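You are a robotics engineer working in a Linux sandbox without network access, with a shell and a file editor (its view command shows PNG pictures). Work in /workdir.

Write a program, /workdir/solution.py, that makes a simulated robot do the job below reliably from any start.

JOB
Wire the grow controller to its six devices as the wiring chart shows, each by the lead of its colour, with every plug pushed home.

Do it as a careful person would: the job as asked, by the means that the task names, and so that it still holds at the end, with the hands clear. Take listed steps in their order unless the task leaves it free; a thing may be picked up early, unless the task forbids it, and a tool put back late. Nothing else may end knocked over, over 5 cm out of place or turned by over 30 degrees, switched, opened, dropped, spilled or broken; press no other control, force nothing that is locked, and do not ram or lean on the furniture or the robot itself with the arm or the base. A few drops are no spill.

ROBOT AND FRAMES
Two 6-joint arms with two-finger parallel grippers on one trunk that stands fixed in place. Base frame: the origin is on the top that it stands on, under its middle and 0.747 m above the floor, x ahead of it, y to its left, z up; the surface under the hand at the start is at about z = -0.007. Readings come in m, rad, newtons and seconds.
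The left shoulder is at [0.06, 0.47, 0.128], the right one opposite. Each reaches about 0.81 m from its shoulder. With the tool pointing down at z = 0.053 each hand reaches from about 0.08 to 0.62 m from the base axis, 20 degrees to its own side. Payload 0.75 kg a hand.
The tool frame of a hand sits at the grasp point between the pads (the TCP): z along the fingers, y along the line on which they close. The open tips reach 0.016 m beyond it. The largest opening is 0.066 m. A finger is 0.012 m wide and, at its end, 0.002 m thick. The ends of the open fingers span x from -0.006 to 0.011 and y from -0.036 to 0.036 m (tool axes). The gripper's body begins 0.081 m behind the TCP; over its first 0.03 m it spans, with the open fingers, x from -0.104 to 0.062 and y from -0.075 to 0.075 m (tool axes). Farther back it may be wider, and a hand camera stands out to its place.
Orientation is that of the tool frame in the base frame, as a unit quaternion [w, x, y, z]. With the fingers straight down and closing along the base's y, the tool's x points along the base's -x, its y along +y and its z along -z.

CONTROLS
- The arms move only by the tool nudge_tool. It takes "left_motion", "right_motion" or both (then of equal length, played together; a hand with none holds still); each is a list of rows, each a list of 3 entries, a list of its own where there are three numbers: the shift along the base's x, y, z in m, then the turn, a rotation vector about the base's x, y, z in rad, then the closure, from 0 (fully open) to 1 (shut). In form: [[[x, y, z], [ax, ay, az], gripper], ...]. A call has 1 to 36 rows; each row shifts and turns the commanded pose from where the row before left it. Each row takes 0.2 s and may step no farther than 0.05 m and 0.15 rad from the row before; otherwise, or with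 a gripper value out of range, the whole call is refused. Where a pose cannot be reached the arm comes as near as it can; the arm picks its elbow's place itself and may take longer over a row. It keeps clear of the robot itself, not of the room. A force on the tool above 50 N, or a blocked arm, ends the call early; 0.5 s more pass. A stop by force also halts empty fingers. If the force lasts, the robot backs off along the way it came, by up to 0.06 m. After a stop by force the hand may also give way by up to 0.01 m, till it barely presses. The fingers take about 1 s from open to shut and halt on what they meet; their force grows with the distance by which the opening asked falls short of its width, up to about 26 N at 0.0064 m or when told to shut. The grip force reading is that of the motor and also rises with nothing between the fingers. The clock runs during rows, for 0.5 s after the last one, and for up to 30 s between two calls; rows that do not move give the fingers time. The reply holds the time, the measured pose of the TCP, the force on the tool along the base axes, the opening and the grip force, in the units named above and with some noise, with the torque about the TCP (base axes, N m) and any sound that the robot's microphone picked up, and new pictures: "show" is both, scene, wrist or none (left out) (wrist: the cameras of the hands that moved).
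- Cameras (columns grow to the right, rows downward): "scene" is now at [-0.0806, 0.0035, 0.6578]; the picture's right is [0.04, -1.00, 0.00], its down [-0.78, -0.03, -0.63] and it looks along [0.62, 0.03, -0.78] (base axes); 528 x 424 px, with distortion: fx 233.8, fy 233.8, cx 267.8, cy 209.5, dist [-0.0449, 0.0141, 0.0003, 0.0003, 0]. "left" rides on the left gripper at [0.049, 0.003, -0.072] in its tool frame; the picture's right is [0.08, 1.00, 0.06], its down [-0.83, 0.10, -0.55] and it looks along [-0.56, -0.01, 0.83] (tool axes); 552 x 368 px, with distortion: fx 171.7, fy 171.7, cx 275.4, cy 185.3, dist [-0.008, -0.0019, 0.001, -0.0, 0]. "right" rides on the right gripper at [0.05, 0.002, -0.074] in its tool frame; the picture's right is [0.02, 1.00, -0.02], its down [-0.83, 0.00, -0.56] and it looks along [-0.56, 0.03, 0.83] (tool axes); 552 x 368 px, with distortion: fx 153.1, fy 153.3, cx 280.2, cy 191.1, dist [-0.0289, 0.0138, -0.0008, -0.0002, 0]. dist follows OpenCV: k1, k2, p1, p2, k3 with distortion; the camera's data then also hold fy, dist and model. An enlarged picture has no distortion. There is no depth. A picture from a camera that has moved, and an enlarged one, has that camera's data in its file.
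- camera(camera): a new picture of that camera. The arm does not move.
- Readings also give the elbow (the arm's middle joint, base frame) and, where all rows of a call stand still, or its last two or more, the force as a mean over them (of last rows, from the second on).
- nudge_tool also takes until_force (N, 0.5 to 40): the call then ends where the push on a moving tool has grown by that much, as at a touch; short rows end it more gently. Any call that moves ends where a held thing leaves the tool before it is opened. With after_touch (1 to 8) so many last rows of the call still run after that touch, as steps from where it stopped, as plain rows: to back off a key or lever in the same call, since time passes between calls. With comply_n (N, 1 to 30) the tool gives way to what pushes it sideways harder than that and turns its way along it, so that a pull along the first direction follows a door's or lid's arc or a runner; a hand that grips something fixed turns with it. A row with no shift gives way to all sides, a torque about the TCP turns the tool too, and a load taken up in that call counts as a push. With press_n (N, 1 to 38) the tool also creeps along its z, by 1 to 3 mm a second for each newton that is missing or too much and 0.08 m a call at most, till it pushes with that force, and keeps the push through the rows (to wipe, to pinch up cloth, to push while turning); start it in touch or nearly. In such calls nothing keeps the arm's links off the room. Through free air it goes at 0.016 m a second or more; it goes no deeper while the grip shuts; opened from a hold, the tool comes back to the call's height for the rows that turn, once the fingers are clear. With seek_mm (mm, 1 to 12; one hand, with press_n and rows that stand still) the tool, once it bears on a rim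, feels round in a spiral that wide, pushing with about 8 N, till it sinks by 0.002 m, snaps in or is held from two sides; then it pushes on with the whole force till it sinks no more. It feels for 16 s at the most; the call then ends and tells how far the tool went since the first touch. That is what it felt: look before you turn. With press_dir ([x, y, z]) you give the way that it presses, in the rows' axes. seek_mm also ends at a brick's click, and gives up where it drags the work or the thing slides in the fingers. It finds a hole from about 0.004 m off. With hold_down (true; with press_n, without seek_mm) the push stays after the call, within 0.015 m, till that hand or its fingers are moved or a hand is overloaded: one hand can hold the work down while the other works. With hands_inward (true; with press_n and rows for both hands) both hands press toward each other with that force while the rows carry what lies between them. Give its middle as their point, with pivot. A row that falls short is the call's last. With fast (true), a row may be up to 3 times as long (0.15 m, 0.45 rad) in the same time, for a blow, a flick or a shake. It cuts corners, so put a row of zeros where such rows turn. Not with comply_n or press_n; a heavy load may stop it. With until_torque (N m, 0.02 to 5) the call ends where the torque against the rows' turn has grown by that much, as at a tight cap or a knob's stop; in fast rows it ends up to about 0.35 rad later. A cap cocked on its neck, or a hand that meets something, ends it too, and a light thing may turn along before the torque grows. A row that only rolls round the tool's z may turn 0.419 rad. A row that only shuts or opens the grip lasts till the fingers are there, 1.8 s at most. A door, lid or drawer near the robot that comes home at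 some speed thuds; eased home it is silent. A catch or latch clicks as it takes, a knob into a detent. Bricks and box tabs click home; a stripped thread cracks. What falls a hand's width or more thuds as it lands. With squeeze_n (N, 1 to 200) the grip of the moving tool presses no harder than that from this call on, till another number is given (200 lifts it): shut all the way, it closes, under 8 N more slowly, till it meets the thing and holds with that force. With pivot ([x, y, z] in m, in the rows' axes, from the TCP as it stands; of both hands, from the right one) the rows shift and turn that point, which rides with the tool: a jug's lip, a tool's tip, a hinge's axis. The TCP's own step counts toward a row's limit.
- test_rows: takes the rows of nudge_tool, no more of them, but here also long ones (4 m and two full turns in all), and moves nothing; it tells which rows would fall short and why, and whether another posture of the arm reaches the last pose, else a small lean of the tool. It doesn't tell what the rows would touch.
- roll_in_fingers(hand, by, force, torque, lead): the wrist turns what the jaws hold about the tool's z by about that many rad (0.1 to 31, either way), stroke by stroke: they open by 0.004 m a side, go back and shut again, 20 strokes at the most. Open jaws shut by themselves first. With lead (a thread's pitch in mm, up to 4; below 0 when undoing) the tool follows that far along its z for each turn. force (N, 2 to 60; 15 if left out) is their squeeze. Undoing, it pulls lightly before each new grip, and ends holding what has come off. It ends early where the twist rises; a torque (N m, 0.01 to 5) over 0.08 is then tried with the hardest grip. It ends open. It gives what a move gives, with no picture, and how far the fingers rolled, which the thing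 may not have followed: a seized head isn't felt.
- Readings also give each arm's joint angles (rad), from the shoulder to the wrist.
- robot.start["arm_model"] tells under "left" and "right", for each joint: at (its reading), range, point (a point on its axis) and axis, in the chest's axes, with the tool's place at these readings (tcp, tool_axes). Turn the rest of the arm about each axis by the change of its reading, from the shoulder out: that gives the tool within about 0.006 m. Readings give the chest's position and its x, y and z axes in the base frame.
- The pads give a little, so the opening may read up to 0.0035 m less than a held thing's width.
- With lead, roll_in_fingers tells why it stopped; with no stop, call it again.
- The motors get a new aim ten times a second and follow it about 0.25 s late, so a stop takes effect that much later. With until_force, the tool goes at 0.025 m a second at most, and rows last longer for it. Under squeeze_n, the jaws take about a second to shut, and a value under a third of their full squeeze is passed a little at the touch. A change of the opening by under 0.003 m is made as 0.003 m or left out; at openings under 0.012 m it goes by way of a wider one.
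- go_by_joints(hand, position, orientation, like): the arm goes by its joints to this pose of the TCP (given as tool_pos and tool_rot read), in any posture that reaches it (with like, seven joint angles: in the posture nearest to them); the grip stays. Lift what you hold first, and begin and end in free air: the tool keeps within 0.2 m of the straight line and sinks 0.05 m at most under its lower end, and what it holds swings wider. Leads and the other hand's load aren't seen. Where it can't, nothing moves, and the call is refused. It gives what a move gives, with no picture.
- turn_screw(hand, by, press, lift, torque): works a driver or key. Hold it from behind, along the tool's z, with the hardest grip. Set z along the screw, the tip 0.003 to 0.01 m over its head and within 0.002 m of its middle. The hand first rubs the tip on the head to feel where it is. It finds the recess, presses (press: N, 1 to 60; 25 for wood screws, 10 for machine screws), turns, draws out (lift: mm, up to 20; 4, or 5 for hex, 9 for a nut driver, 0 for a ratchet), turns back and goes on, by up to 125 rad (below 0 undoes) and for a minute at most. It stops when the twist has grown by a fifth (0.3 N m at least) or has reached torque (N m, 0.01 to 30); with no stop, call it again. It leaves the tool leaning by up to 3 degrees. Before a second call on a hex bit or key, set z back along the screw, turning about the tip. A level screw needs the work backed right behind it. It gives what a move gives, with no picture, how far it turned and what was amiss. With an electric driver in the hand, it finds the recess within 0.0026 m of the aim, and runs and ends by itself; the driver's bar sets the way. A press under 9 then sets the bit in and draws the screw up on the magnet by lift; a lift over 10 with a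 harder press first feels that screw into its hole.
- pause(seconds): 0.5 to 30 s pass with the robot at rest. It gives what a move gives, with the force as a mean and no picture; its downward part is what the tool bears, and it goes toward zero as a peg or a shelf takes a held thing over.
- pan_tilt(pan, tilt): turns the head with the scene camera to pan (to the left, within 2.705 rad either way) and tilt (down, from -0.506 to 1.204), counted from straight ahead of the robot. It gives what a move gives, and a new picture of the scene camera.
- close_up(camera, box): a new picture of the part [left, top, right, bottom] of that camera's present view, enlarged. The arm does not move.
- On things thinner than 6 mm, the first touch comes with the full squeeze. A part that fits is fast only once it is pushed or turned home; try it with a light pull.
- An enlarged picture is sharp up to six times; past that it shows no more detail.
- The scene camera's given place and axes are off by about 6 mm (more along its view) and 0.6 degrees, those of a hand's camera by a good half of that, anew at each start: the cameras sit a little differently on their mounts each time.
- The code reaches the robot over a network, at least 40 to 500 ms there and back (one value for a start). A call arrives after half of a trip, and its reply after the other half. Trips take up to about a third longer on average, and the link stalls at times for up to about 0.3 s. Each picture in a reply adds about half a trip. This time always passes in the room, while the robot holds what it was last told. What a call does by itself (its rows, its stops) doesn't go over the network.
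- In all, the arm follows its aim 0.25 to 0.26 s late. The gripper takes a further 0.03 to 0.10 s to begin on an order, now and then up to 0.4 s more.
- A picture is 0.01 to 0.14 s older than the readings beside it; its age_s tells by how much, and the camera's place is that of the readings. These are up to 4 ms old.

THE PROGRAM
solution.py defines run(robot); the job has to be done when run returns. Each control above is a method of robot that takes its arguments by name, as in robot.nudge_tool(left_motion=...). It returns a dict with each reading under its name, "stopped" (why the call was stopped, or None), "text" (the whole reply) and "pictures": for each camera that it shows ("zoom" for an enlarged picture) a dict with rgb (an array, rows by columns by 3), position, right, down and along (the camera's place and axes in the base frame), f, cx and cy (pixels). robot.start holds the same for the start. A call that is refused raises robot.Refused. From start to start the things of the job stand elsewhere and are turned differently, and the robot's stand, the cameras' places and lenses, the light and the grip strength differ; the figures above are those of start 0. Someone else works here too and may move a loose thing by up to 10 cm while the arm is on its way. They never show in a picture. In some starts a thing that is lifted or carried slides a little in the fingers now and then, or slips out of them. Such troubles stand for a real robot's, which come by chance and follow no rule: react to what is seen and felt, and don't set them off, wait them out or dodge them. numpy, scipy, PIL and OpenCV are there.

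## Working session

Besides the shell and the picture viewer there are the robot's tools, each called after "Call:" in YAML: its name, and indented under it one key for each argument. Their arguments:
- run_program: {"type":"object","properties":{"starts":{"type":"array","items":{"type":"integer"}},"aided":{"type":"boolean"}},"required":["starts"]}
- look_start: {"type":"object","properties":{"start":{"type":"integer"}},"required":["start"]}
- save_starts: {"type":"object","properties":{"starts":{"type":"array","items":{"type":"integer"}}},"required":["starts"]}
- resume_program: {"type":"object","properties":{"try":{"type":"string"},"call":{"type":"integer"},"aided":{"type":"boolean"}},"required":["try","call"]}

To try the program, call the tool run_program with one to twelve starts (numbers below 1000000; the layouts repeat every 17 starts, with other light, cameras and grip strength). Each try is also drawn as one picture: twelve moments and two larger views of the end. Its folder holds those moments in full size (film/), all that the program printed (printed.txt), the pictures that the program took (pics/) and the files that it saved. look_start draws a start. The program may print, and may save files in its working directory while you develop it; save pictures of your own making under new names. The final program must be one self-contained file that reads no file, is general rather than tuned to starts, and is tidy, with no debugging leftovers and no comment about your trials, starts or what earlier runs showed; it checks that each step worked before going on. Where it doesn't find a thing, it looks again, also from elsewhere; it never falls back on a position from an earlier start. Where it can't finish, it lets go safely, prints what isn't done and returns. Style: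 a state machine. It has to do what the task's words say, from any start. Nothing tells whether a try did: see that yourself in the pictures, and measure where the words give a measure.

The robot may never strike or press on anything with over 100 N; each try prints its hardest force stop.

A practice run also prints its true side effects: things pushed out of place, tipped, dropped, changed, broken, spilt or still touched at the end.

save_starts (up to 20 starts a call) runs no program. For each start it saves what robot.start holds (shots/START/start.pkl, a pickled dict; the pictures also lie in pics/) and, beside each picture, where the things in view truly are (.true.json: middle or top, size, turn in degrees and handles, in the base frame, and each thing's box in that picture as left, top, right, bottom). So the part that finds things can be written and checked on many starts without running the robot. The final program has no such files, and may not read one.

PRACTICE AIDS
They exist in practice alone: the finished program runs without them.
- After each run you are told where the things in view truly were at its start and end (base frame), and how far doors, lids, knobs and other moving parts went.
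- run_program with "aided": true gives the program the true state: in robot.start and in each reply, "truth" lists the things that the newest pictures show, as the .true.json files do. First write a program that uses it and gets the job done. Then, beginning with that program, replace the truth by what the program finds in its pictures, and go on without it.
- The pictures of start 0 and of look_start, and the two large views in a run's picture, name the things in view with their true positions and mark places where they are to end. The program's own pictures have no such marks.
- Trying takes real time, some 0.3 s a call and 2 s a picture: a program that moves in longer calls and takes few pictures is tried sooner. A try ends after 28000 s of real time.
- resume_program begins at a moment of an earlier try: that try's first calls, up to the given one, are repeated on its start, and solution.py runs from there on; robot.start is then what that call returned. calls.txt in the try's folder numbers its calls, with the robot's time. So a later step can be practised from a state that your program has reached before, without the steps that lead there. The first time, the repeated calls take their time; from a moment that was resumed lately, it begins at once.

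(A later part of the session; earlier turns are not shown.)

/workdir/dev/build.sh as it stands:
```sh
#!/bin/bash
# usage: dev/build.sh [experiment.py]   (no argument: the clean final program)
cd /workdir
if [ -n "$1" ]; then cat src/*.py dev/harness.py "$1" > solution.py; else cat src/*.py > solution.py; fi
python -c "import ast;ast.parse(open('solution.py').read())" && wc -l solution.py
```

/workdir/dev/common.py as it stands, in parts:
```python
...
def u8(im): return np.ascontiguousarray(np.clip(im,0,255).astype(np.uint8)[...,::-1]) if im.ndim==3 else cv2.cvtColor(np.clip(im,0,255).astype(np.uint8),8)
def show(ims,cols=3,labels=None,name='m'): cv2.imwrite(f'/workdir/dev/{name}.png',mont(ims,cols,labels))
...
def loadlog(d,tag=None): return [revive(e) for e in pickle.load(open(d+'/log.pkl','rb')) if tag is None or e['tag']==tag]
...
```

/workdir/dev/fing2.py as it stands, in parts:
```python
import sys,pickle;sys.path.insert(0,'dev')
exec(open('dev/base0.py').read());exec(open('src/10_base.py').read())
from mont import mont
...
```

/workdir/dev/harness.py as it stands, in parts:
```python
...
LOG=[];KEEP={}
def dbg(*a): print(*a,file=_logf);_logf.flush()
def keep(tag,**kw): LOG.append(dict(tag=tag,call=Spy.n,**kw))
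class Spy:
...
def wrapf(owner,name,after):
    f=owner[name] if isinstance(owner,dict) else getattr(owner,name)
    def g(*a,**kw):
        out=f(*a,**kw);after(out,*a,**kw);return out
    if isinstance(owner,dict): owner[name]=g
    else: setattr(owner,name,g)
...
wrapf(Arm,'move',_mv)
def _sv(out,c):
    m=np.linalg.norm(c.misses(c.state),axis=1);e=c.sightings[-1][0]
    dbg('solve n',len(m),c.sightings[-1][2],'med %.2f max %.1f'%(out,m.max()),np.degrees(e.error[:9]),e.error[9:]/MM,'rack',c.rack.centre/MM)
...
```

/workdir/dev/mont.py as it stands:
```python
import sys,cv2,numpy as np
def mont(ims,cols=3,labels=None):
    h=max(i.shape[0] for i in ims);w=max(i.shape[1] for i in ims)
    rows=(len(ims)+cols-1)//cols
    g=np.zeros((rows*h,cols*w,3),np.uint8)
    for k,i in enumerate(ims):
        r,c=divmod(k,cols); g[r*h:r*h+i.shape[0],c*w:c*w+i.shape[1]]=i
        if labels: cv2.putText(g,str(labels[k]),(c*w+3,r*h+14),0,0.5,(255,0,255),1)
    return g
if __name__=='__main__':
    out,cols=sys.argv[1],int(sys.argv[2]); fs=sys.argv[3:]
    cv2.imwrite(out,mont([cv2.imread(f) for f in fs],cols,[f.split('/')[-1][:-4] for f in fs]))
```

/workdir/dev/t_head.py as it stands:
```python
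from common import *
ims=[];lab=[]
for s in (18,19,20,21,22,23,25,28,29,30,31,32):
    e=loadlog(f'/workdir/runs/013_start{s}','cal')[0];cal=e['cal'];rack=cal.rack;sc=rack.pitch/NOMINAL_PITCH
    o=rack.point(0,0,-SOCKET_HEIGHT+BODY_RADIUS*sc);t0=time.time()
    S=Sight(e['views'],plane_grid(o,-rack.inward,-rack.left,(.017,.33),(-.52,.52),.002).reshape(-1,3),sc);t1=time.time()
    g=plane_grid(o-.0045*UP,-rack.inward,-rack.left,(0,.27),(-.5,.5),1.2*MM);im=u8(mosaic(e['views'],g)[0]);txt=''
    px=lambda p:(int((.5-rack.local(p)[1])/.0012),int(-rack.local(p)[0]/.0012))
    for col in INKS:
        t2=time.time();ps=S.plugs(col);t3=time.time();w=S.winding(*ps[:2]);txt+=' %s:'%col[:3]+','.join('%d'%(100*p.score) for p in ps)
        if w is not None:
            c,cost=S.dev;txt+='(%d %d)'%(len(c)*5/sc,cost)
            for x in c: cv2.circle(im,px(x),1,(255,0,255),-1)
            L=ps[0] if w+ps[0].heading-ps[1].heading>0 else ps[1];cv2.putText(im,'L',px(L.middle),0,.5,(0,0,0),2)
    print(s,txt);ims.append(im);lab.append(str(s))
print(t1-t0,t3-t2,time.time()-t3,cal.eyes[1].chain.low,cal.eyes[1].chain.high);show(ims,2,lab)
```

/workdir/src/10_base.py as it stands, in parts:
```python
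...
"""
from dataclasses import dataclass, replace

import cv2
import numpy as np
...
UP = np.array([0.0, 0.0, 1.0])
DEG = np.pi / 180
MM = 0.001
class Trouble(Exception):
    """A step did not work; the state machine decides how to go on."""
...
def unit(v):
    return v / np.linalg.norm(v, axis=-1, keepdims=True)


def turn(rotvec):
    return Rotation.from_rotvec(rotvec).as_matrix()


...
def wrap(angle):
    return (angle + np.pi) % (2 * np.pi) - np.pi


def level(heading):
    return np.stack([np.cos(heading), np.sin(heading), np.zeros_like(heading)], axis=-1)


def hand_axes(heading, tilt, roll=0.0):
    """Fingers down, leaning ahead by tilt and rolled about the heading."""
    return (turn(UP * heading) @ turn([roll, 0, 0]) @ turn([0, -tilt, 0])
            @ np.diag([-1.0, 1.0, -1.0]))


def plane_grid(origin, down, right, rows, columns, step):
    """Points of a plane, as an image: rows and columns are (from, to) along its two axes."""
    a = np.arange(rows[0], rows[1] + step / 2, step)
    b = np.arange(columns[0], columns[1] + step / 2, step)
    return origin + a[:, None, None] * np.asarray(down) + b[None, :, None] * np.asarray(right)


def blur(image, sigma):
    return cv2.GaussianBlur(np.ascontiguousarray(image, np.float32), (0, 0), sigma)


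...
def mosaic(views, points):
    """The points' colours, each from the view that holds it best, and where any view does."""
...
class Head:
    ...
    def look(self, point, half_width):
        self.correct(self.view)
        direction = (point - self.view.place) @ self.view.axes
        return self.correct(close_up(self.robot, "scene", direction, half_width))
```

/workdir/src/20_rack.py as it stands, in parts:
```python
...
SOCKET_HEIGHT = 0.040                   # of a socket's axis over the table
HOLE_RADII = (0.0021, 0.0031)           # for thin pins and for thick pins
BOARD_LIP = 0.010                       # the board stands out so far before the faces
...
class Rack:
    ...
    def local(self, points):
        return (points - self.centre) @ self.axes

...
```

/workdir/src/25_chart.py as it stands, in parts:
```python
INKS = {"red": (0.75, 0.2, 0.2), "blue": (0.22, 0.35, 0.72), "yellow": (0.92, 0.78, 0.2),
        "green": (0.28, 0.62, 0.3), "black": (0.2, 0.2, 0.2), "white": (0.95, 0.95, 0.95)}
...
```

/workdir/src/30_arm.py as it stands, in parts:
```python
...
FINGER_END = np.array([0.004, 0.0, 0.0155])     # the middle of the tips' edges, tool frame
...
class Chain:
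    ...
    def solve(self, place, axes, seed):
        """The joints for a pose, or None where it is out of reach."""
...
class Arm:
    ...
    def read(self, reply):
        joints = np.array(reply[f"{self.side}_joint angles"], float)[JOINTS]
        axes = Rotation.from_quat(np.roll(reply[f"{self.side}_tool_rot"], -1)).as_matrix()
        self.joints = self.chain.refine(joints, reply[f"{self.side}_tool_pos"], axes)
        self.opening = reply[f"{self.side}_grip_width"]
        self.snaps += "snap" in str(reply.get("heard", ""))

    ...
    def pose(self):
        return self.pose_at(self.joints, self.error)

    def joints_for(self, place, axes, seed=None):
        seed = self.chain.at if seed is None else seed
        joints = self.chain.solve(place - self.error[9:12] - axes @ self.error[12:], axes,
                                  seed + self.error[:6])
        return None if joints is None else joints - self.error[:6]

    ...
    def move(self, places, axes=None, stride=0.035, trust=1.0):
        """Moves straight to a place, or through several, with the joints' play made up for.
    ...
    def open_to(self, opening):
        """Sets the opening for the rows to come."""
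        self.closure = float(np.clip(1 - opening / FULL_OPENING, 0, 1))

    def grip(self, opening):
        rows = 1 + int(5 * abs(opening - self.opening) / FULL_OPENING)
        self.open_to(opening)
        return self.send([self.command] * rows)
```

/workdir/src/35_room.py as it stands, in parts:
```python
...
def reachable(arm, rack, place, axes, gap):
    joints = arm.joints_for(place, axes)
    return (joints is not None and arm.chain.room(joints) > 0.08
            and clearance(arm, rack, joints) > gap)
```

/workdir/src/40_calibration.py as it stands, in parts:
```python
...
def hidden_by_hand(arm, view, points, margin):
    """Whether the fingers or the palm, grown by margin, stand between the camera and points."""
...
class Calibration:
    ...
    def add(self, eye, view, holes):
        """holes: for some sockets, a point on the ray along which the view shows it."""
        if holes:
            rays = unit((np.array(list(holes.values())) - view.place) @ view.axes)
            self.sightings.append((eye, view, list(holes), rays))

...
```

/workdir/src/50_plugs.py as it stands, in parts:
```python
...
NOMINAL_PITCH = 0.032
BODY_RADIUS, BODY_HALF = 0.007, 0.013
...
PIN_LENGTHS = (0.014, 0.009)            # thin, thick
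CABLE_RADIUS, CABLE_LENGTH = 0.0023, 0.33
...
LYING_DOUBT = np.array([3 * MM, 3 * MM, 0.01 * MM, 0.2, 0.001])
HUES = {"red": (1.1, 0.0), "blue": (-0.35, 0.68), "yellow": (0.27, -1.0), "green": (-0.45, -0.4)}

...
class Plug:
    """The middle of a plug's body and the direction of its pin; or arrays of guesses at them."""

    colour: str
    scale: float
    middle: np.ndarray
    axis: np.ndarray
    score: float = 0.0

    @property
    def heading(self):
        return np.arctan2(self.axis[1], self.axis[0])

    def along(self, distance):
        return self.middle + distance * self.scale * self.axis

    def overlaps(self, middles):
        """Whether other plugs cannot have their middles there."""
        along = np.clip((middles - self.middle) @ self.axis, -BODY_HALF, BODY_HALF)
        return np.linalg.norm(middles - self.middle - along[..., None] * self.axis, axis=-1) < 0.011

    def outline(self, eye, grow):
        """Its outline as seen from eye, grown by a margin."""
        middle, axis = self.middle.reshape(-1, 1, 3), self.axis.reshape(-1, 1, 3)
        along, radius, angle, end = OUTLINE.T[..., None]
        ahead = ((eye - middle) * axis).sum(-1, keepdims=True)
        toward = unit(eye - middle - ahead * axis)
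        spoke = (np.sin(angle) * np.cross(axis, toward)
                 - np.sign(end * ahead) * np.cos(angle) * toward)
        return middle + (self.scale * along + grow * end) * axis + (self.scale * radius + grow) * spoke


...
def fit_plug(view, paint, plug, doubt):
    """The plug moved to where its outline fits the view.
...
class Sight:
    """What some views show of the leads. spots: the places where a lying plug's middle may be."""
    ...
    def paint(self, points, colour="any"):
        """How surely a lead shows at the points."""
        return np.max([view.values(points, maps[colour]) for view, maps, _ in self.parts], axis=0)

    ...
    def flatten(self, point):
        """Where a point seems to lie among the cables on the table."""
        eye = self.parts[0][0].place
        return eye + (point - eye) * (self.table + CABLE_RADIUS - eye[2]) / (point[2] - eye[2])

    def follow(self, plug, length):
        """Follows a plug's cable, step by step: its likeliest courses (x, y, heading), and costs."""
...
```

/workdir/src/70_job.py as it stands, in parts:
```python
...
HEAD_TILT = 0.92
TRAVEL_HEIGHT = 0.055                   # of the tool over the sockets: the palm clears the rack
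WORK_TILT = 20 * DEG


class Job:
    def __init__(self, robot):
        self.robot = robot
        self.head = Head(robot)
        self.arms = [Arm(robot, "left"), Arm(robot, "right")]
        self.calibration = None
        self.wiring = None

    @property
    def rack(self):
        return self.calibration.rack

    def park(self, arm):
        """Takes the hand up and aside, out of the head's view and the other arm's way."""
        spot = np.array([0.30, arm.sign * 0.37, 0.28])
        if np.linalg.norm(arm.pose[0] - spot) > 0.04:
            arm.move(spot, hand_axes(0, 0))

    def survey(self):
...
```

View /workdir/dev/m.png

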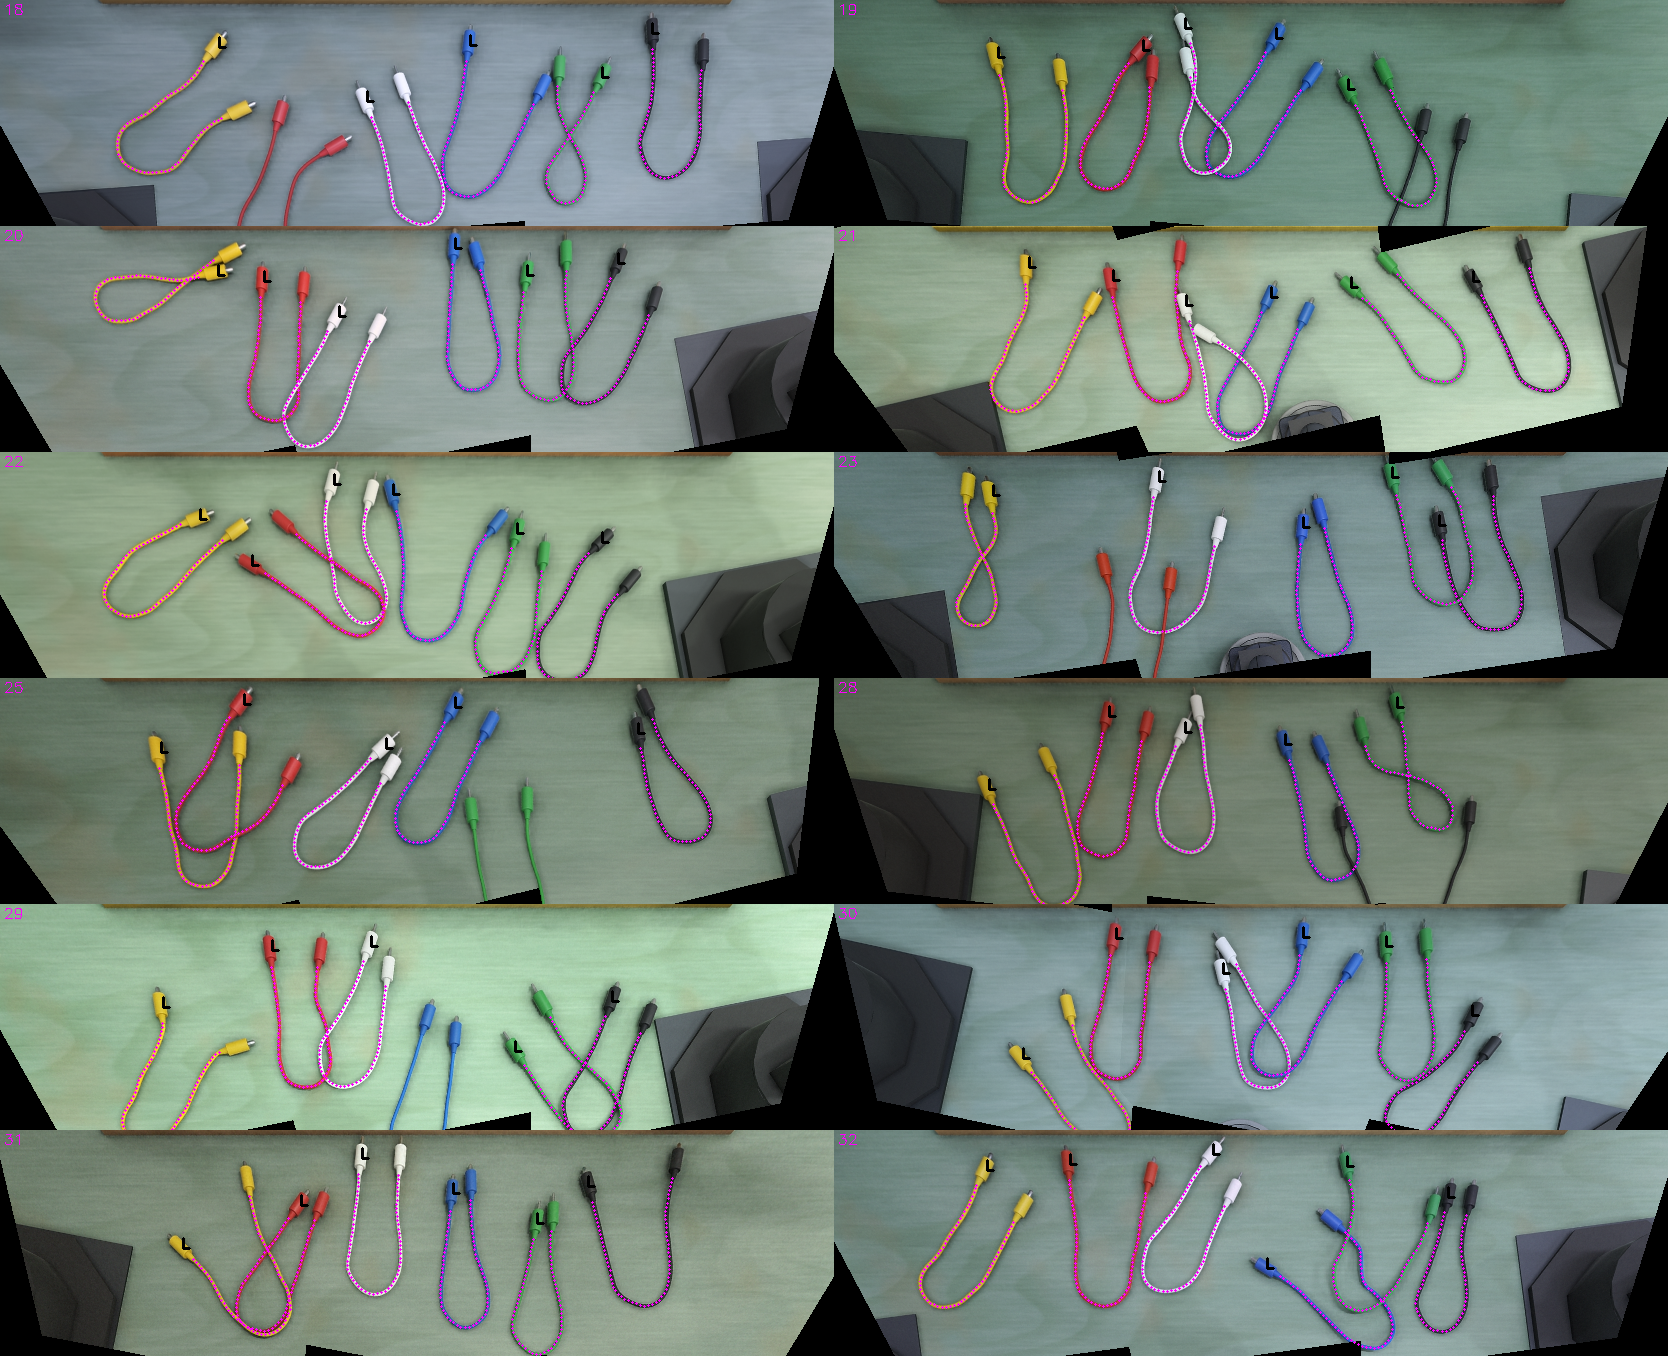

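```bash
cd /workdir
cat > src/60_grasps.py <<'E'
# ---------------------------------------------------------------- grasps

WORK_TILT = 20 * DEG
HOVER_HEIGHT = 0.045
DETOUR = 2.0                            # the cost of laying a plug down and taking it anew

# Ways to set the hand over a lead (turn, tilt, roll), each with its cost, the best first.
HAND_STYLES = [(0, 20, 0, 0.0), (0, 30, 0, 0.2), (0, 10, 0, 0.2), (0, 0, 0, 0.5)] + [
    (flip, 0, roll, DETOUR + flip / 180 + abs(roll) / 40)
    for flip in (0, 180) for roll in (0, 12, -12, 24, -24)]


@dataclass
class Grasp:
    """A pose of the tool with its tips on the table, round a part of a lead of some radius."""

    arm: Arm
    plug: Plug
    place: np.ndarray
    axes: np.ndarray
    opening: float
    radius: float
    cost: float


def holds_on(sight, plug):
    """Where a plug may be taken: on its body, or just to move it on its relief or its cable."""
    for along in (-0.001, -0.006, 0.004):
        yield plug.along(along), plug.heading, BODY_RADIUS * plug.scale, abs(along) / 0.015
    yield plug.along(-0.021), plug.heading, 0.0035, DETOUR
    *_, (courses, _) = sight.follow(plug, 0.07)
    for steps in range(1, len(courses[0]), 2):
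        x, y, heading = courses[0, steps]
        point = np.array([x, y, sight.table + CABLE_RADIUS])
        if sight.paint(point[None], plug.colour)[0] > 0.5:
            yield point, heading + np.pi, CABLE_RADIUS, DETOUR + steps / 8


def finger_landing(crowding, point, heading, side, radius):
    """How far beside a point a finger best comes down, and how crowded it is there."""
    gaps = np.arange(2, 10)
    strip = plane_grid(point, level(heading + side * np.pi / 2), level(heading),
                       (radius + MM, radius + 13 * MM), (-6 * MM, 6 * MM), MM)
    cover = np.sort(crowding(strip), axis=1)[:, -5:].mean(1)
    costs = [4 * cover[gap - 2:gap + 3].mean() + 0.6 * cover[:gap - 2].sum() + 0.04 * (gap - 5) ** 2
             for gap in gaps]
    return radius + gaps[np.argmin(costs)] * MM, min(costs)


def grasps_of(arm, rack, sight, crowding, plug):
    """The best way for an arm to take each hold on a plug."""
    for point, heading, radius, cost in holds_on(sight, plug):
        ground = np.r_[point[:2], sight.table + CABLE_RADIUS]
        (left, left_cost), (right, right_cost) = (
            finger_landing(crowding, ground, heading, side, radius) for side in (1, -1))
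        between = point + level(heading + np.pi / 2) * (left - right) / 2
        for flip, tilt, roll, style_cost in HAND_STYLES:
            axes = hand_axes(heading + flip * DEG, tilt * DEG, roll * DEG)
            corner = np.abs(axes[2, :2]) @ [0.005, (left + right) / 2 + 0.002]
            depth = (point[2] - corner - sight.table) / -axes[2, 2]
            place = between + axes @ (depth * UP - FINGER_END)
            if depth > 1.5 * MM and reachable(arm, rack, place, axes, gap=0.005):
                yield Grasp(arm, plug, place, axes, left + right, radius,
                            cost + left_cost + right_cost + style_cost)
                break


E
python - <<'E'
s=open('src/70_job.py').read()
s=s.replace("WORK_TILT = 20 * DEG\n","").replace("TRAVEL_HEIGHT = 0.055                   # of the tool over the sockets: the palm clears the rack\n",
"""TRAVEL_HEIGHT = 0.1                     # of the empty tool over the sockets
CARRY_HEIGHT = 0.045                    # of the tool with a plug
AIMS = np.array([(0, 0), (0, 0), (0, 1.6), (0, -1.6), (1.6, 0), (-1.6, 0), (0, 3), (0, -3)]) * MM
""")
s=s.replace("""        self.wiring = None

""","""        self.wiring = None
        self.seated = set()
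        self.setbacks = dict.fromkeys(INKS, 0)
        self.touches = []
        self.colour = self.socket = self.grasp = self.held = self.overview = None

""",1)
s=s.replace('''    def park(self, arm):
        """Takes the hand up and aside, out of the head's view and the other arm's way."""
        spot = np.array([0.30, arm.sign * 0.37, 0.28])
        if np.linalg.norm(arm.pose[0] - spot) > 0.04:
            arm.move(spot, hand_axes(0, 0))
''','''    @property
    def scale(self):
        return self.rack.pitch / NOMINAL_PITCH

    @property
    def table(self):
        return np.median(self.touches or [self.rack.centre[2] - SOCKET_HEIGHT])

    def above(self, place, height):
        """A place over another, at least so high over the sockets and well before the rack."""
        inward, left, up = self.rack.local(place)
        return self.rack.point(max(-inward, 0.06), left, max(up, height))

    def park(self, arm):
        """Takes the hand up and aside, out of the head's view and the other arm's way."""
        place, spot = arm.pose[0], np.array([0.30, arm.sign * 0.37, 0.28])
        if self.calibration and self.rack.local(place)[2] < TRAVEL_HEIGHT - 0.03:
            arm.move([place + 0.03 * UP, self.above(place, TRAVEL_HEIGHT)])
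        if np.linalg.norm(place - spot) > 0.04:
            arm.move(spot, hand_axes(0, 0))
''')
s+='''    def spots(self):
        """The places on the table where a lying plug's middle may be."""
        rack = self.rack
        origin = np.r_[rack.centre[:2], self.table + BODY_RADIUS * self.scale]
        return plane_grid(origin, -rack.inward, rack.left, (BOARD_LIP + BODY_RADIUS, 0.42),
                          (-0.56, 0.56), 2 * MM).reshape(-1, 3)

    def look_over_table(self):
        for arm in self.arms:
            self.park(arm)
        views = [self.head.look(self.rack.point(0.16, left, -0.03), 0.3) for left in (0.3, 0, -0.3)]
        self.overview = Sight(views, self.spots(), self.scale)

    def look_from_hand(self, arm, point, half_width):
        view, spots = arm.look(point, half_width), self.spots()
        spots = spots[np.linalg.norm(spots - point, axis=1) < 0.1]
        return Sight([view], spots[~hidden_by_hand(arm, view, spots, 2 * MM)], self.scale)

    def seated_plug(self, socket):
        colour = next(colour for colour, ends in self.wiring.items() if socket in ends)
        middle = self.rack.sockets[socket] - BODY_HALF * self.scale * self.rack.inward
        return Plug(colour, self.scale, middle, self.rack.inward)

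    def crowding(self, sight, points):
        """How much is in the way at points of the table: leads, and more so rack and seated plugs."""
        inward, left, _ = np.moveaxis(self.rack.local(points), -1, 0)
        solid = inward > -BOARD_LIP - 2 * MM
        for socket in self.rack.local(self.rack.sockets[list(self.seated)]):
            solid |= (inward > -0.036) & (np.abs(left - socket[1]) < 0.009)
        return np.where(solid, 3.0, sight.paint(points))

    def serves(self, arm, socket):
        """Whether an arm reaches a socket with ease, or else better than the other one."""
        def stretch(some_arm):
            joints = some_arm.joints_for(self.rack.sockets[socket] + 0.011 * UP,
                                         hand_axes(self.rack.heading, WORK_TILT))
            return -np.inf if joints is None else joints[2]

        return stretch(arm) >= min(0.8, max(stretch(other) for other in self.arms))

    def best_grasp(self, arms, sight, plug, socket):
        grasps = [replace(grasp, cost=grasp.cost + (0 if self.serves(arm, socket) else DETOUR))
                  for arm in arms
                  for grasp in grasps_of(arm, self.rack, sight, partial(self.crowding, sight), plug)]
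        return min(grasps, key=lambda grasp: grasp.cost, default=None)

    def open_sockets(self, colour):
        """A lead's sockets that still lack their plugs, from left to right."""
        return sorted(set(self.wiring[colour]) - self.seated,
                      key=lambda socket: -self.rack.sockets[socket] @ self.rack.left)

    def loose_plugs(self, colour):
        """A lead's plugs on the table, in the order of its sockets that leaves it without a loop."""
        plugs = [plug for plug in self.overview.plugs(colour)
                 if all(np.linalg.norm(self.overview.flatten(self.seated_plug(socket).middle) - plug.middle)
                        > 0.015 for socket in self.seated)][:len(self.open_sockets(colour))]
        if len(plugs) == 2:
            first, second = (wrap(plug.heading - self.rack.heading) for plug in plugs)
            winding = self.overview.winding(*plugs)
            if winding is None:
                winding = np.pi * np.sign(np.cross(plugs[0].axis + plugs[1].axis,
                                                   plugs[0].middle - plugs[1].middle)[2])
            if winding + first - second < 0:
                plugs.reverse()
        return plugs

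    def choose(self):
        """Picks the next plug: slack leads go first, so that the taut ones bar no socket."""
        def span(colour):
            return np.linalg.norm(np.subtract(*self.rack.sockets[list(self.wiring[colour])]))

        colours = [colour for colour in self.wiring if self.open_sockets(colour) and self.setbacks[colour] < 4]
        if not colours:
            return "finish"
        self.colour = min(colours, key=lambda colour: (self.setbacks[colour] // 2, span(colour)))
        self.look_over_table()
        sockets, plugs = self.open_sockets(self.colour), self.loose_plugs(self.colour)
        options = []
        for socket, plug in zip(sockets, plugs):
            grasp = self.best_grasp(self.arms, self.overview, plug, socket)
            if grasp:
                way = np.linalg.norm(self.rack.sockets[socket] - plug.middle)
                options.append((grasp.cost + 3 * way, socket, grasp))
        if not options:
            raise Trouble(f"no {self.colour} plug is in sight and in reach")
        _, self.socket, self.grasp = min(options)
        return "approach"

    def approach(self):
        """Looks at the plug from close by, as it may have been moved, and plans the grasp anew."""
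        arm, expected = self.grasp.arm, self.grasp.plug
        arm.open_to(0.04)
        hover = self.grasp.place + HOVER_HEIGHT * UP
        arm.move([self.above(hover, TRAVEL_HEIGHT), hover], self.grasp.axes)
        sight = self.look_from_hand(arm, expected.along(-0.01), 0.7)
        for plug in sight.plugs(self.colour):
            if np.linalg.norm(plug.middle - expected.middle) < 0.01 and plug.axis @ expected.axis > 0.8:
                grasp = self.best_grasp([arm], sight, plug, self.socket)
                if grasp:
                    self.grasp = grasp
                    return "pick"
        raise Trouble(f"the {self.colour} plug is not where it was seen")

    def pick(self):
        grasp, arm = self.grasp, self.grasp.arm
        arm.open_to(grasp.opening)
        arm.move(grasp.place + 0.03 * UP, grasp.axes, stride=0.01)
        arm.move(grasp.place + 0.016 * UP, grasp.axes, stride=0.005)
        sink = 3 * MM if self.touches else 6 * MM
        arm.move(grasp.place - sink * UP, grasp.axes, stride=0.005, trust=0)
        touch = self.table + arm.pose[0][2] - grasp.place[2]
        arm.grip(0)
        if arm.opening < max(2 * grasp.radius - 4 * MM, MM):
            raise Trouble(f"the fingers missed the {self.colour} plug")
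        self.touches.append(touch)
        place, axes = arm.pose
        between = np.array([1, grasp.radius == CABLE_RADIUS, 1])
        self.held = replace(grasp.plug, middle=(grasp.plug.middle - place) @ axes * between,
                            axis=unit(grasp.plug.axis @ axes * between))
        arm.move([place + 0.03 * UP, self.above(place, CARRY_HEIGHT)], grasp.axes, stride=0.02)
        if grasp.radius < 0.005 or not self.serves(arm, self.socket):
            return "lay_down"
        return "carry"

    def see_held(self):
        """Measures how the plug sits in the fingers."""
        arm = self.grasp.arm
        if arm.opening < BODY_RADIUS:
            raise Trouble(f"the {self.colour} plug has slipped out")
        sight = self.look_from_hand(arm, arm.pose[0] + arm.pose[1] @ self.held.middle, 0.42)
        view, maps, _ = sight.parts[0]
        place, axes = arm.pose
        plug = replace(self.held, middle=place + axes @ self.held.middle, axis=axes @ self.held.axis)
        plug = fit_plug(view, maps[self.colour], plug, HELD_DOUBT)
        self.held = replace(plug, middle=(plug.middle - place) @ axes, axis=plug.axis @ axes)
        return view

    @property
    def pin_length(self):
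        return PIN_LENGTHS[HOLE_RADII.index(self.calibration.radii[self.socket])] * self.scale

    def tip_in_hand(self):
        return self.held.along(BODY_HALF) + self.pin_length * self.held.axis

    def tip(self):
        place, axes = self.grasp.arm.pose
        return place + axes @ self.tip_in_hand()

    def tip_from_socket(self):
        return (self.tip() - self.rack.sockets[self.socket]) @ self.rack.axes

    def move_tip(self, offsets, **options):
        """Holds the plug level and takes its tip through places (inward, left, up) of the socket."""
        axes = hand_axes(self.rack.heading, np.arctan2(self.held.axis[2], -self.held.axis[0]))
        places = self.rack.sockets[self.socket] + np.array(offsets) @ self.rack.axes.T
        self.grasp.arm.move(places - axes @ self.tip_in_hand(), axes, **options)

    def carry(self):
        arm = self.grasp.arm
        self.move_tip([(-0.035, 0, 0.03)], stride=0.025)
        self.see_held()
        self.move_tip([(-0.028, 0, 0), (-0.014, 0, 0)], stride=0.007)
        view = self.see_held()
        self.calibration.sight(arm, view, 4 * MM, [self.socket])
        self.calibration.solve()
        return "enter"

    def push(self, force):
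        """Pushes the plug along the socket; tells how deep its pin is in."""
        self.grasp.arm.push(self.tip(), self.rack.inward, force)
        return self.tip_from_socket()[0]

    def enter(self):
        """Runs the pin into the socket's mouth, trying round it if it stays on the rim."""
        for aim in AIMS:
            for trust in (1.0, 0.5, 0.5):
                self.move_tip([(-0.016, *aim), (-0.004, *aim)], stride=0.003, trust=trust)
                if np.linalg.norm(self.tip_from_socket()[1:] - aim) < 0.7 * MM:
                    break
            self.move_tip([(-0.012, *aim), (0.003, *aim)], stride=0.003, trust=0)
            for force in (2, 4, 6, 8):
                if self.push(force) > 4 * MM:
                    return "press_home"
            self.push(0)
        raise Trouble(f"the {self.colour} plug does not find its socket")

    def press_home(self):
        arm = self.grasp.arm
        snaps = arm.snaps
        for force in range(6, 34, 2):
            self.push(force)
            if arm.snaps > snaps:
                self.push(force + 2)
                self.push(0)
                self.seated.add(self.socket)
                return "let_go"
        raise Trouble(f"the {self.colour} plug does not go home")

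    def let_go(self):
        self.grasp.arm.grip(self.grasp.arm.opening + 0.01)
        self.held = None
        return "choose"

    def lay_down(self):
        """Lays the plug on a clear patch, pointing at the rack, where it can be taken better."""
        arm, rack, held = self.grasp.arm, self.rack, self.held
        ground = np.r_[rack.centre[:2], self.table + BODY_RADIUS * self.scale]
        grid = plane_grid(ground, -rack.inward, rack.left, (0.0, 0.3), (-0.45, 0.45), 2 * MM)
        room = ndimage.distance_transform_edt(blur(self.crowding(self.overview, grid), 0.7) < 0.5) * 2 * MM
        costs = (np.linalg.norm(grid - rack.sockets[self.socket], axis=2)
                 + np.linalg.norm(grid - self.grasp.plug.middle, axis=2) - 20 * np.minimum(room, 0.028))
        costs[rack.local(grid)[..., 0] > -0.07] = np.inf
        for socket in self.seated.intersection(self.wiring[self.colour]):
            costs[np.linalg.norm(grid - self.seated_plug(socket).middle, axis=2) > 0.26] = np.inf
        axes = hand_axes(0, np.arcsin(-self.grasp.axes[2, 0]))
        pointing = axes @ held.axis
        axes = turn(UP * (rack.heading - np.arctan2(pointing[1], pointing[0]))) @ axes
        takers = [other for other in self.arms if self.serves(other, self.socket)]
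        for spot in grid[::4, ::4].reshape(-1, 3)[np.argsort(costs[::4, ::4], axis=None)]:
            place = spot - axes @ held.middle
            if reachable(arm, rack, place, axes, 0.01) and any(
                    reachable(taker, rack, spot + 0.011 * UP - 0.02 * taker.sign * rack.left,
                              hand_axes(rack.heading, WORK_TILT), 0.01) for taker in takers):
                arm.move([self.above(place, CARRY_HEIGHT), place + 0.015 * UP], axes, stride=0.02)
                arm.move(place, axes, stride=0.005, trust=0)
                return "let_go"
        raise Trouble(f"there is no room to lay the {self.colour} plug down")

    def recover(self):
        self.setbacks[self.colour] += 1
        if self.held is None:
            return "choose"
        arm = self.grasp.arm
        if arm.opening < MM:
            return "let_go"
        place = arm.pose[0] - 0.02 * self.rack.inward
        arm.move([place, self.above(place, CARRY_HEIGHT)], stride=0.01)
        return "lay_down"

    def finish(self):
        self.look_over_table()
        for colour in self.wiring:
            if self.open_sockets(colour):
                print(f"Not done: the {colour} lead")
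        return None


def run(robot):
    job, state = Job(robot), "survey"
    while state:
        try:
            state = getattr(job, state)()
        except Trouble as trouble:
            print(trouble)
            state = "recover"
'''
open('src/70_job.py','w').write(s)
s=open('src/10_base.py').read()
s=s.replace("import dataclass, replace\n","import dataclass, replace\nfrom functools import partial\n");open('src/10_base.py','w').write(s)
s=open('src/50_plugs.py').read()
s=s.replace("HUES = {","HELD_DOUBT = np.array([2 * MM, 0.5 * MM, 1.5 * MM, 0.015, 0.06])\nHUES = {");open('src/50_plugs.py','w').write(s)
E
cat > dev/e_job.py <<'E'
# ---- instrumented job
VERBOSE=False
def f1(v): return '('+' '.join('%.1f'%x for x in np.ravel(v))+')'
def hstr(h): return 'held mid %s tilt %.1f yaw %.1f sc %.2f'%(f1(h.middle/MM),np.arctan2(h.axis[2],-h.axis[0])/DEG,h.axis[1]/DEG,h.score)
def gstr(j):
    g=j.grasp;return '%s %s->%d at %s h %.0f r %.1f off %.0f open %.0f tilt %.0f roll %.0f cost %.1f sc %.2f'%(g.arm.side,j.colour,j.socket,np.round(j.rack.local(g.plug.middle)[:2]/MM),wrap(g.plug.heading-j.rack.heading)/DEG,g.radius/MM,(g.place-g.plug.middle)@g.plug.axis/MM,g.opening/MM,np.arcsin(-g.axes[2,0])/DEG,np.arcsin(g.axes[2,1])/DEG,g.cost,g.plug.score)
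def _ov(out,j): keep('overview',views=[p[0] for p in j.overview.parts],rack=j.rack,table=j.table,seated=list(j.seated),colour=j.colour)
wrapf(Job,'look_over_table',_ov)
def _lh(out,j,arm,point,hw): keep('snap',name='%s %s'%(STATE,j.colour),view=out.parts[0][0],arm=copy.copy(arm),rack=j.rack,table=j.table,held=j.held,plug=j.grasp.plug,socket=j.socket,seated=list(j.seated),truth=[t for t in Spy.truth if j.colour in t['name']])
wrapf(Job,'look_from_hand',_lh)
def _sh(out,j):
    LOG[-1]['fit']=j.held;dbg('   ',hstr(j.held),'w %.1f'%(j.grasp.arm.opening/MM),'tip',f1(j.tip_from_socket()/MM))
wrapf(Job,'see_held',_sh)
wrapf(Job,'move_tip',lambda o,j,offs,**k:STATE=='enter' and dbg('    to',f1(np.array(offs[-1])/MM),'tip',f1(j.tip_from_socket()/MM)))
wrapf(Job,'push',lambda o,j,f:dbg('    push',f,'tip',f1(j.tip_from_socket()/MM),'F %.0f'%np.linalg.norm(Spy.last[j.grasp.arm.side+'_wrist_force']),'w %.1f'%(j.grasp.arm.opening/MM)))
import copy
def main(robot):
    global STATE
    job,STATE=Job(robot),'survey'
    while STATE:
        was=STATE;n=Spy.n
        try: STATE=getattr(job,STATE)();x=''
        except Trouble as t: STATE='recover';x='TROUBLE %s'%str(t)[:150];print(n,was,x[:90])
        if STATE in('approach','pick'): x=gstr(job)
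        if was=='pick' and job.held: x='w %.1f touch %.1f table %.1f '%(job.grasp.arm.opening/MM,job.touches[-1]/MM,job.table/MM)+hstr(job.held)
        dbg('%d-%d %.0fs %s>%s'%(n+1,Spy.n,Spy.last['time'],was,STATE),x)
E
sed -i "s/^def _sv(out,c):/def _sv(out,c):\n    if not VERBOSE: return/" dev/harness.py
dev/build.sh dev/e_job.py
```

```text
1422 solution.py
```

Call:
run_program:
  starts: [18,31]
  aided: true

```text
start 18: the program ran to its end; ended at 876 s after 420 calls; force stops 5, the hardest at 58 N; side effects: none; picture: runs/018_start18/film.png
truly, at the start (base frame, m): red lead middle [0.139, 0.223, 0.002]; red plug middle [0.239, 0.204, 0.006], turned -110.0 degrees; red plug middle [0.196, 0.141, 0.006], turned -154.0 degrees; blue lead middle [0.189, -0.027, 0.002]; blue plug middle [0.306, -0.025, 0.006], turned -101.0 degrees; blue plug middle [0.248, -0.108, 0.006], turned -120.0 degrees; yellow lead middle [0.232, 0.342, 0.002]; yellow plug middle [0.324, 0.274, 0.006], turned -131.0 degrees; yellow plug middle [0.246, 0.252, 0.006], turned -159.0 degrees; black lead middle [0.195, -0.259, 0.002]; black plug middle [0.305, -0.244, 0.006], turned -90.0 degrees; black plug middle [0.276, -0.302, 0.006], turned -95.0 degrees; white lead middle [0.16, 0.054, 0.002]; white plug middle [0.249, 0.104, 0.006], turned -72.0 degrees; white plug middle [0.263, 0.058, 0.006], turned -74.0 degrees; green lead middle [0.173, -0.136, 0.003]
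truly, at the end (base frame, m): red lead middle [0.307, 0.222, 0.029]; red plug middle [0.376, 0.357, 0.037], turned -92.0 degrees; red plug middle [0.357, 0.08, 0.037], turned -95.0 degrees; blue lead middle [0.275, 0.2, 0.019]; blue plug middle [0.369, 0.278, 0.036], turned -93.0 degrees; blue plug middle [0.359, 0.111, 0.037], turned -95.0 degrees; yellow lead middle [0.27, 0.111, 0.02]; yellow plug middle [0.365, 0.193, 0.036], turned -92.0 degrees; yellow plug middle [0.354, 0.049, 0.036], turned -95.0 degrees; black lead middle [0.24, -0.071, 0.014]; black plug middle [0.348, -0.044, 0.036], turned -93.0 degrees; black plug middle [0.309, -0.157, 0.008], turned -105.0 degrees; white lead middle [0.256, 0.036, 0.011]; white plug middle [0.354, 0.018, 0.037], turned -95.0 degrees; white plug middle [0.337, 0.069, 0.006], turned -54.0 degrees; green lead middle [0.242, -0.054, 0.012]
276 approach TROUBLE the white plug is not where it was seen
283 approach TROUBLE the white plug is not where it was seen
388 carry TROUBLE the right arm was stopped: stopped in row 5 (right hand): the force on the tool pa
390 lay_down TROUBLE the right arm was stopped: stopped in row 4 (right hand): the force on the tool pa
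392 lay_down TROUBLE the right arm was stopped: stopped in row 4 (right hand): the force on the tool pa
394 lay_down TROUBLE the right arm was stopped: stopped in row 3 (right hand): the force on the tool pa
396 lay_down TROUBLE the right arm was stopped: stopped in row 3 (right hand): the force on the tool pa
406 approach TROUBLE the white plug is not where it was seen
413 approach TROUBLE the white plug is not where it was seen
Not done: the green lead
Not done: the white lead

start 31: the program ran to its end; ended at 895 s after 570 calls; force stops 113, the hardest at 66 N; side effects: gc white lead b is still touched; gc white lead is still touched; picture: runs/018_start31/film.png
truly, at the start (base frame, m): red lead middle [0.161, 0.188, 0.002]; red plug middle [0.252, 0.176, 0.005], turned -113.0 degrees; red plug middle [0.257, 0.15, 0.004], turned -100.0 degrees; blue lead middle [0.214, -0.03, 0.0]; blue plug middle [0.301, 0.001, 0.004], turned -84.0 degrees; blue plug middle [0.317, -0.02, 0.004], turned -77.0 degrees; yellow lead middle [0.152, 0.211, 0.003]; yellow plug middle [0.176, 0.304, 0.004], turned -34.0 degrees; yellow plug middle [0.271, 0.242, 0.004], turned -69.0 degrees; black lead middle [0.274, -0.234, 0.0]; black plug middle [0.341, -0.157, 0.004], turned -63.0 degrees; black plug middle [0.388, -0.253, 0.004], turned -89.0 degrees; white lead middle [0.23, 0.079, 0.0]; white plug middle [0.323, 0.115, 0.004], turned -85.0 degrees; white plug middle [0.332, 0.069, 0.004], turned -83.0 degrees; green lead middle [0.197, -0.127, 0.0]
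truly, at the end (base frame, m): red lead middle [0.256, 0.113, 0.034]; red plug middle [0.175, 0.156, 0.004], turned 95.0 degrees; red plug middle [0.312, 0.207, 0.01], turned -46.0 degrees; blue lead middle [0.25, 0.19, 0.059]; blue plug middle [0.311, 0.293, 0.034], turned -78.0 degrees; blue plug middle [0.344, 0.127, 0.034], turned -79.0 degrees; yellow lead middle [0.295, 0.082, 0.043]; yellow plug middle [0.328, 0.21, 0.034], turned -79.0 degrees; yellow plug middle [0.355, 0.067, 0.035], turned -77.0 degrees; black lead middle [0.3, -0.051, 0.02]; black plug middle [0.373, -0.022, 0.034], turned -76.0 degrees; black plug middle [0.388, -0.103, 0.034], turned -82.0 degrees; white lead middle [0.314, -0.353, 0.137]; white plug middle [0.249, -0.369, 0.004], turned 118.0 degrees; white plug middle [0.341, -0.38, 0.258], turned -96.0 degrees; green lead middle [0.34, -0.14, 0.028]
 pa
542 finish TROUBLE the right arm was stopped: stopped in row 3 (right hand): the force on the tool pa
543 finish TROUBLE the right arm was stopped: stopped in row 3 (right hand): the force on the tool pa
544 finish TROUBLE the right arm was stopped: stopped in row 3 (right hand): the force on the tool pa
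545 finish TROUBLE the right arm was stopped: stopped in row 3 (right hand): the force on the tool pa
546 finish TROUBLE the right arm was stopped: stopped in row 3 (right hand): the force on the tool pa
547 finish TROUBLE the right arm was stopped: stopped in row 3 (right hand): the force on the tool pa
548 finish TROUBLE the right arm was stopped: stopped in row 3 (right hand): the force on the tool pa
549 finish TROUBLE the right arm was stopped: stopped in row 3 (right hand): the force on the tool pa
550 finish TROUBLE the right arm was stopped: stopped in row 3 (right hand): the force on the tool pa
551 finish TROUBLE the right arm was stopped: stopped in row 3 (right hand): the force on the tool pa
552 finish TROUBLE the right arm was stopped: stopped in row 3 (right hand): the force on the tool pa
553 finish TROUBLE the right arm was stopped: stopped in row 3 (right hand): the force on the tool pa
554 finish TROUBLE the right arm was stopped: stopped in row 3 (right hand): the force on the tool pa
555 finish TROUBLE the right arm was stopped: stopped in row 3 (right hand): the force on the tool pa
556 finish TROUBLE the right arm was stopped: stopped in row 3 (right hand): the force on the tool pa
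557 finish TROUBLE the right arm was stopped: stopped in row 3 (right hand): the force on the tool pa
558 finish TROUBLE the right arm was stopped: stopped in row 3 (right hand): the force on the tool pa
559 finish TROUBLE the right arm was stopped: stopped in row 3 (right hand): the force on the tool pa
560 finish TROUBLE the right arm was stopped: stopped in row 3 (right hand): the force on the tool pa
561 finish TROUBLE the right arm was stopped: stopped in row 3 (right hand): the force on the tool pa
562 finish TROUBLE the right arm was stopped: stopped in row 3 (right hand): the force on the tool pa
563 finish TROUBLE the right arm was stopped: stopped in row 3 (right hand): the force on the tool pa
564 finish TROUBLE the right arm was stopped: stopped in row 3 (right hand): the force on the tool pa
565 finish TROUBLE the right arm was stopped: stopped in row 3 (right hand): the force on the tool pa
Not done: the red lead
Not done: the white lead
```

```bash
cd /workdir && head -75 runs/018_start18/log.txt | cut -c1-150; tail -1 runs/018_start18/log.txt
```

```text
1-9 7s survey>calibrate 
camera left [ 50.4   -7.51 -71.01] shift [-3.07 -5.82 -4.37]
camera right [ 52.48   7.02 -69.36] shift [ 1.63 -0.76 -1.88]
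10-55 103s calibrate>choose 
56-58 103s choose>approach right black->5 at [ -41. -281.] h 3 r 6.8 off -1 open 24 tilt 20 roll 0 cost 1.8 sc 0.87
59-60 110s approach>pick right black->5 at [ -39. -280.] h 4 r 6.8 off -1 open 25 tilt 20 roll 0 cost 2.0 sc 0.76
61-65 122s pick>carry w 12.2 touch -0.4 table -0.4 held mid (4.8 0.0 11.7) tilt 20.8 yaw -0.0 sc 0.76
    held mid (3.4 -0.2 12.1) tilt 19.6 yaw 1.0 sc 0.52 w 12.2 tip (-35.3 0.6 26.8)
    held mid (2.8 -0.3 13.3) tilt 18.0 yaw 1.2 sc 0.56 w 12.2 tip (-12.6 -0.0 1.2)
66-69 129s carry>enter 
    to (-4.0 0.0 0.0) tip (-3.6 -1.1 -1.1)
    to (-4.0 0.0 0.0) tip (-3.9 0.1 0.3)
    to (3.0 0.0 0.0) tip (2.0 0.4 0.1)
    push 2 tip (3.9 -0.2 0.3) F 20 w 12.2
    push 4 tip (4.5 -0.4 -0.3) F 22 w 12.2
70-74 143s enter>press_home 
    push 6 tip (7.4 -0.4 -1.3) F 9 w 12.2
  [76] heard: snap
    push 8 tip (12.3 -0.3 -1.5) F 16 w 12.2
    push 10 tip (12.6 -0.3 -1.5) F 21 w 12.2
    push 0 tip (12.3 0.1 -1.3) F 6 w 12.2
75-78 149s press_home>let_go 
79-79 151s let_go>choose 
80-84 157s choose>approach right black->9 at [ -87. -269.] h -57 r 6.8 off -1 open 24 tilt 20 roll 0 cost 0.8 sc 0.93
85-86 165s approach>pick right black->9 at [ -86. -269.] h -57 r 6.8 off -1 open 24 tilt 20 roll 0 cost 1.0 sc 0.80
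87-91 176s pick>carry w 12.2 touch 0.7 table 0.1 held mid (4.0 0.0 10.9) tilt 20.1 yaw -0.0 sc 0.80
    held mid (2.4 -0.2 13.0) tilt 18.7 yaw 0.4 sc 0.51 w 12.2 tip (-32.6 1.8 27.0)
    held mid (2.0 -0.4 13.8) tilt 17.3 yaw 0.5 sc 0.54 w 12.2 tip (-14.5 -0.2 -1.3)
92-95 184s carry>enter 
    to (-4.0 0.0 0.0) tip (-4.1 -1.3 -0.6)
    to (-4.0 0.0 0.0) tip (-3.8 1.1 -1.0)
    to (-4.0 0.0 0.0) tip (-5.1 -1.2 -0.3)
    to (3.0 0.0 0.0) tip (3.4 0.6 0.3)
    push 2 tip (4.7 0.6 -0.0) F 15 w 12.2
96-100 200s enter>press_home 
    push 6 tip (7.3 -0.3 -0.9) F 20 w 12.2
    push 8 tip (9.2 -0.4 -0.9) F 21 w 12.2
  [103] heard: snap
    push 10 tip (12.5 -0.3 -1.0) F 24 w 12.2
    push 12 tip (13.5 -0.3 -1.3) F 28 w 12.2
    push 0 tip (13.2 0.1 -1.2) F 5 w 12.2
101-105 207s press_home>let_go 
106-106 209s let_go>choose 
107-111 214s choose>approach left yellow->2 at [-135.  211.] h -65 r 6.8 off -1 open 25 tilt 20 roll 0 cost 3.1 sc 0.92
112-113 222s approach>pick left yellow->2 at [-135.  210.] h -65 r 6.8 off -1 open 24 tilt 20 roll 0 cost 0.5 sc 0.92
114-118 234s pick>carry w 12.2 touch 1.0 table 0.7 held mid (4.9 -0.0 11.0) tilt 21.3 yaw -0.0 sc 0.92
    held mid (3.2 0.3 11.7) tilt 22.6 yaw 0.3 sc 0.65 w 12.2 tip (-33.7 0.4 27.2)
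    held mid (3.0 0.5 12.6) tilt 20.3 yaw -0.0 sc 0.68 w 12.2 tip (-14.0 0.7 -0.5)
119-122 242s carry>enter 
    to (-4.0 0.0 0.0) tip (-4.0 0.1 0.4)
    to (3.0 0.0 0.0) tip (1.9 -0.8 -0.6)
    push 2 tip (2.4 -1.1 -0.7) F 8 w 12.2
    push 4 tip (2.4 -1.1 -0.7) F 11 w 12.2
    push 6 tip (4.9 -0.3 -1.0) F 13 w 12.2
123-127 254s enter>press_home 
    push 6 tip (6.8 -0.4 -0.8) F 24 w 12.2
  [129] heard: snap
    push 8 tip (9.6 -0.4 -1.1) F 20 w 12.2
    push 10 tip (9.6 -0.6 -1.1) F 34 w 12.2
    push 0 tip (9.7 -0.3 -1.2) F 2 w 12.2
128-131 260s press_home>let_go 
132-132 261s let_go>choose 
133-137 267s choose>approach left yellow->8 at [-62. 214.] h 43 r 6.8 off -3 open 24 tilt 30 roll 0 cost 1.1 sc 0.93
138-139 276s approach>pick left yellow->8 at [-62. 214.] h 44 r 6.8 off -3 open 25 tilt 30 roll 0 cost 1.7 sc 0.93
140-144 287s pick>carry w 11.9 touch 1.8 table 0.8 held mid (4.0 0.0 11.8) tilt 30.3 yaw 0.0 sc 0.93
    held mid (3.7 0.2 11.9) tilt 30.6 yaw 0.0 sc 0.60 w 11.9 tip (-34.3 0.3 30.6)
    held mid (3.5 0.3 12.2) tilt 30.1 yaw -0.0 sc 0.62 w 11.9 tip (-15.7 0.6 -1.9)
145-148 294s carry>enter 
    to (-4.0 0.0 0.0) tip (-3.0 -0.8 -0.0)
    to (-4.0 0.0 0.0) tip (-4.2 0.7 1.6)
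    to (-4.0 0.0 0.0) tip (-4.4 -1.2 0.1)
    to (3.0 0.0 0.0) tip (2.1 0.4 -0.2)
    push 2 tip (2.4 0.2 -0.1) F 12 w 11.9
    push 4 tip (2.9 -0.2 -0.3) F 15 w 11.9
    push 6 tip (4.7 -0.6 -0.7) F 14 w 11.9
calls 420 real 1349 sim 873.9
```

```bash
cd /workdir/dev && cat > ov.py <<'E'
from common import *
# ov.py RUN [sel] [mm per px]
L=loadlog('/workdir/runs/'+sys.argv[1],'overview');sel=eval(sys.argv[2]) if len(sys.argv)>2 else slice(None)
L=L[sel] if isinstance(sel,slice) else [L[i] for i in sel];st=float(sys.argv[3]) if len(sys.argv)>3 else 1.6
ims=[]
for e in L:
    r=e['rack'];g=plane_grid(np.r_[r.centre[:2],e['table']+.005],-r.inward,-r.left,(-.05,.29),(-.43,.43),st*MM);ims.append(u8(mosaic(e['views'],g)[0]))
show(ims,max(1,int(1700/ims[0].shape[1])),['%d %s'%(e['call'],e['colour']) for e in L])
E
python ov.py 018_start18
```

```text
(no output)
```

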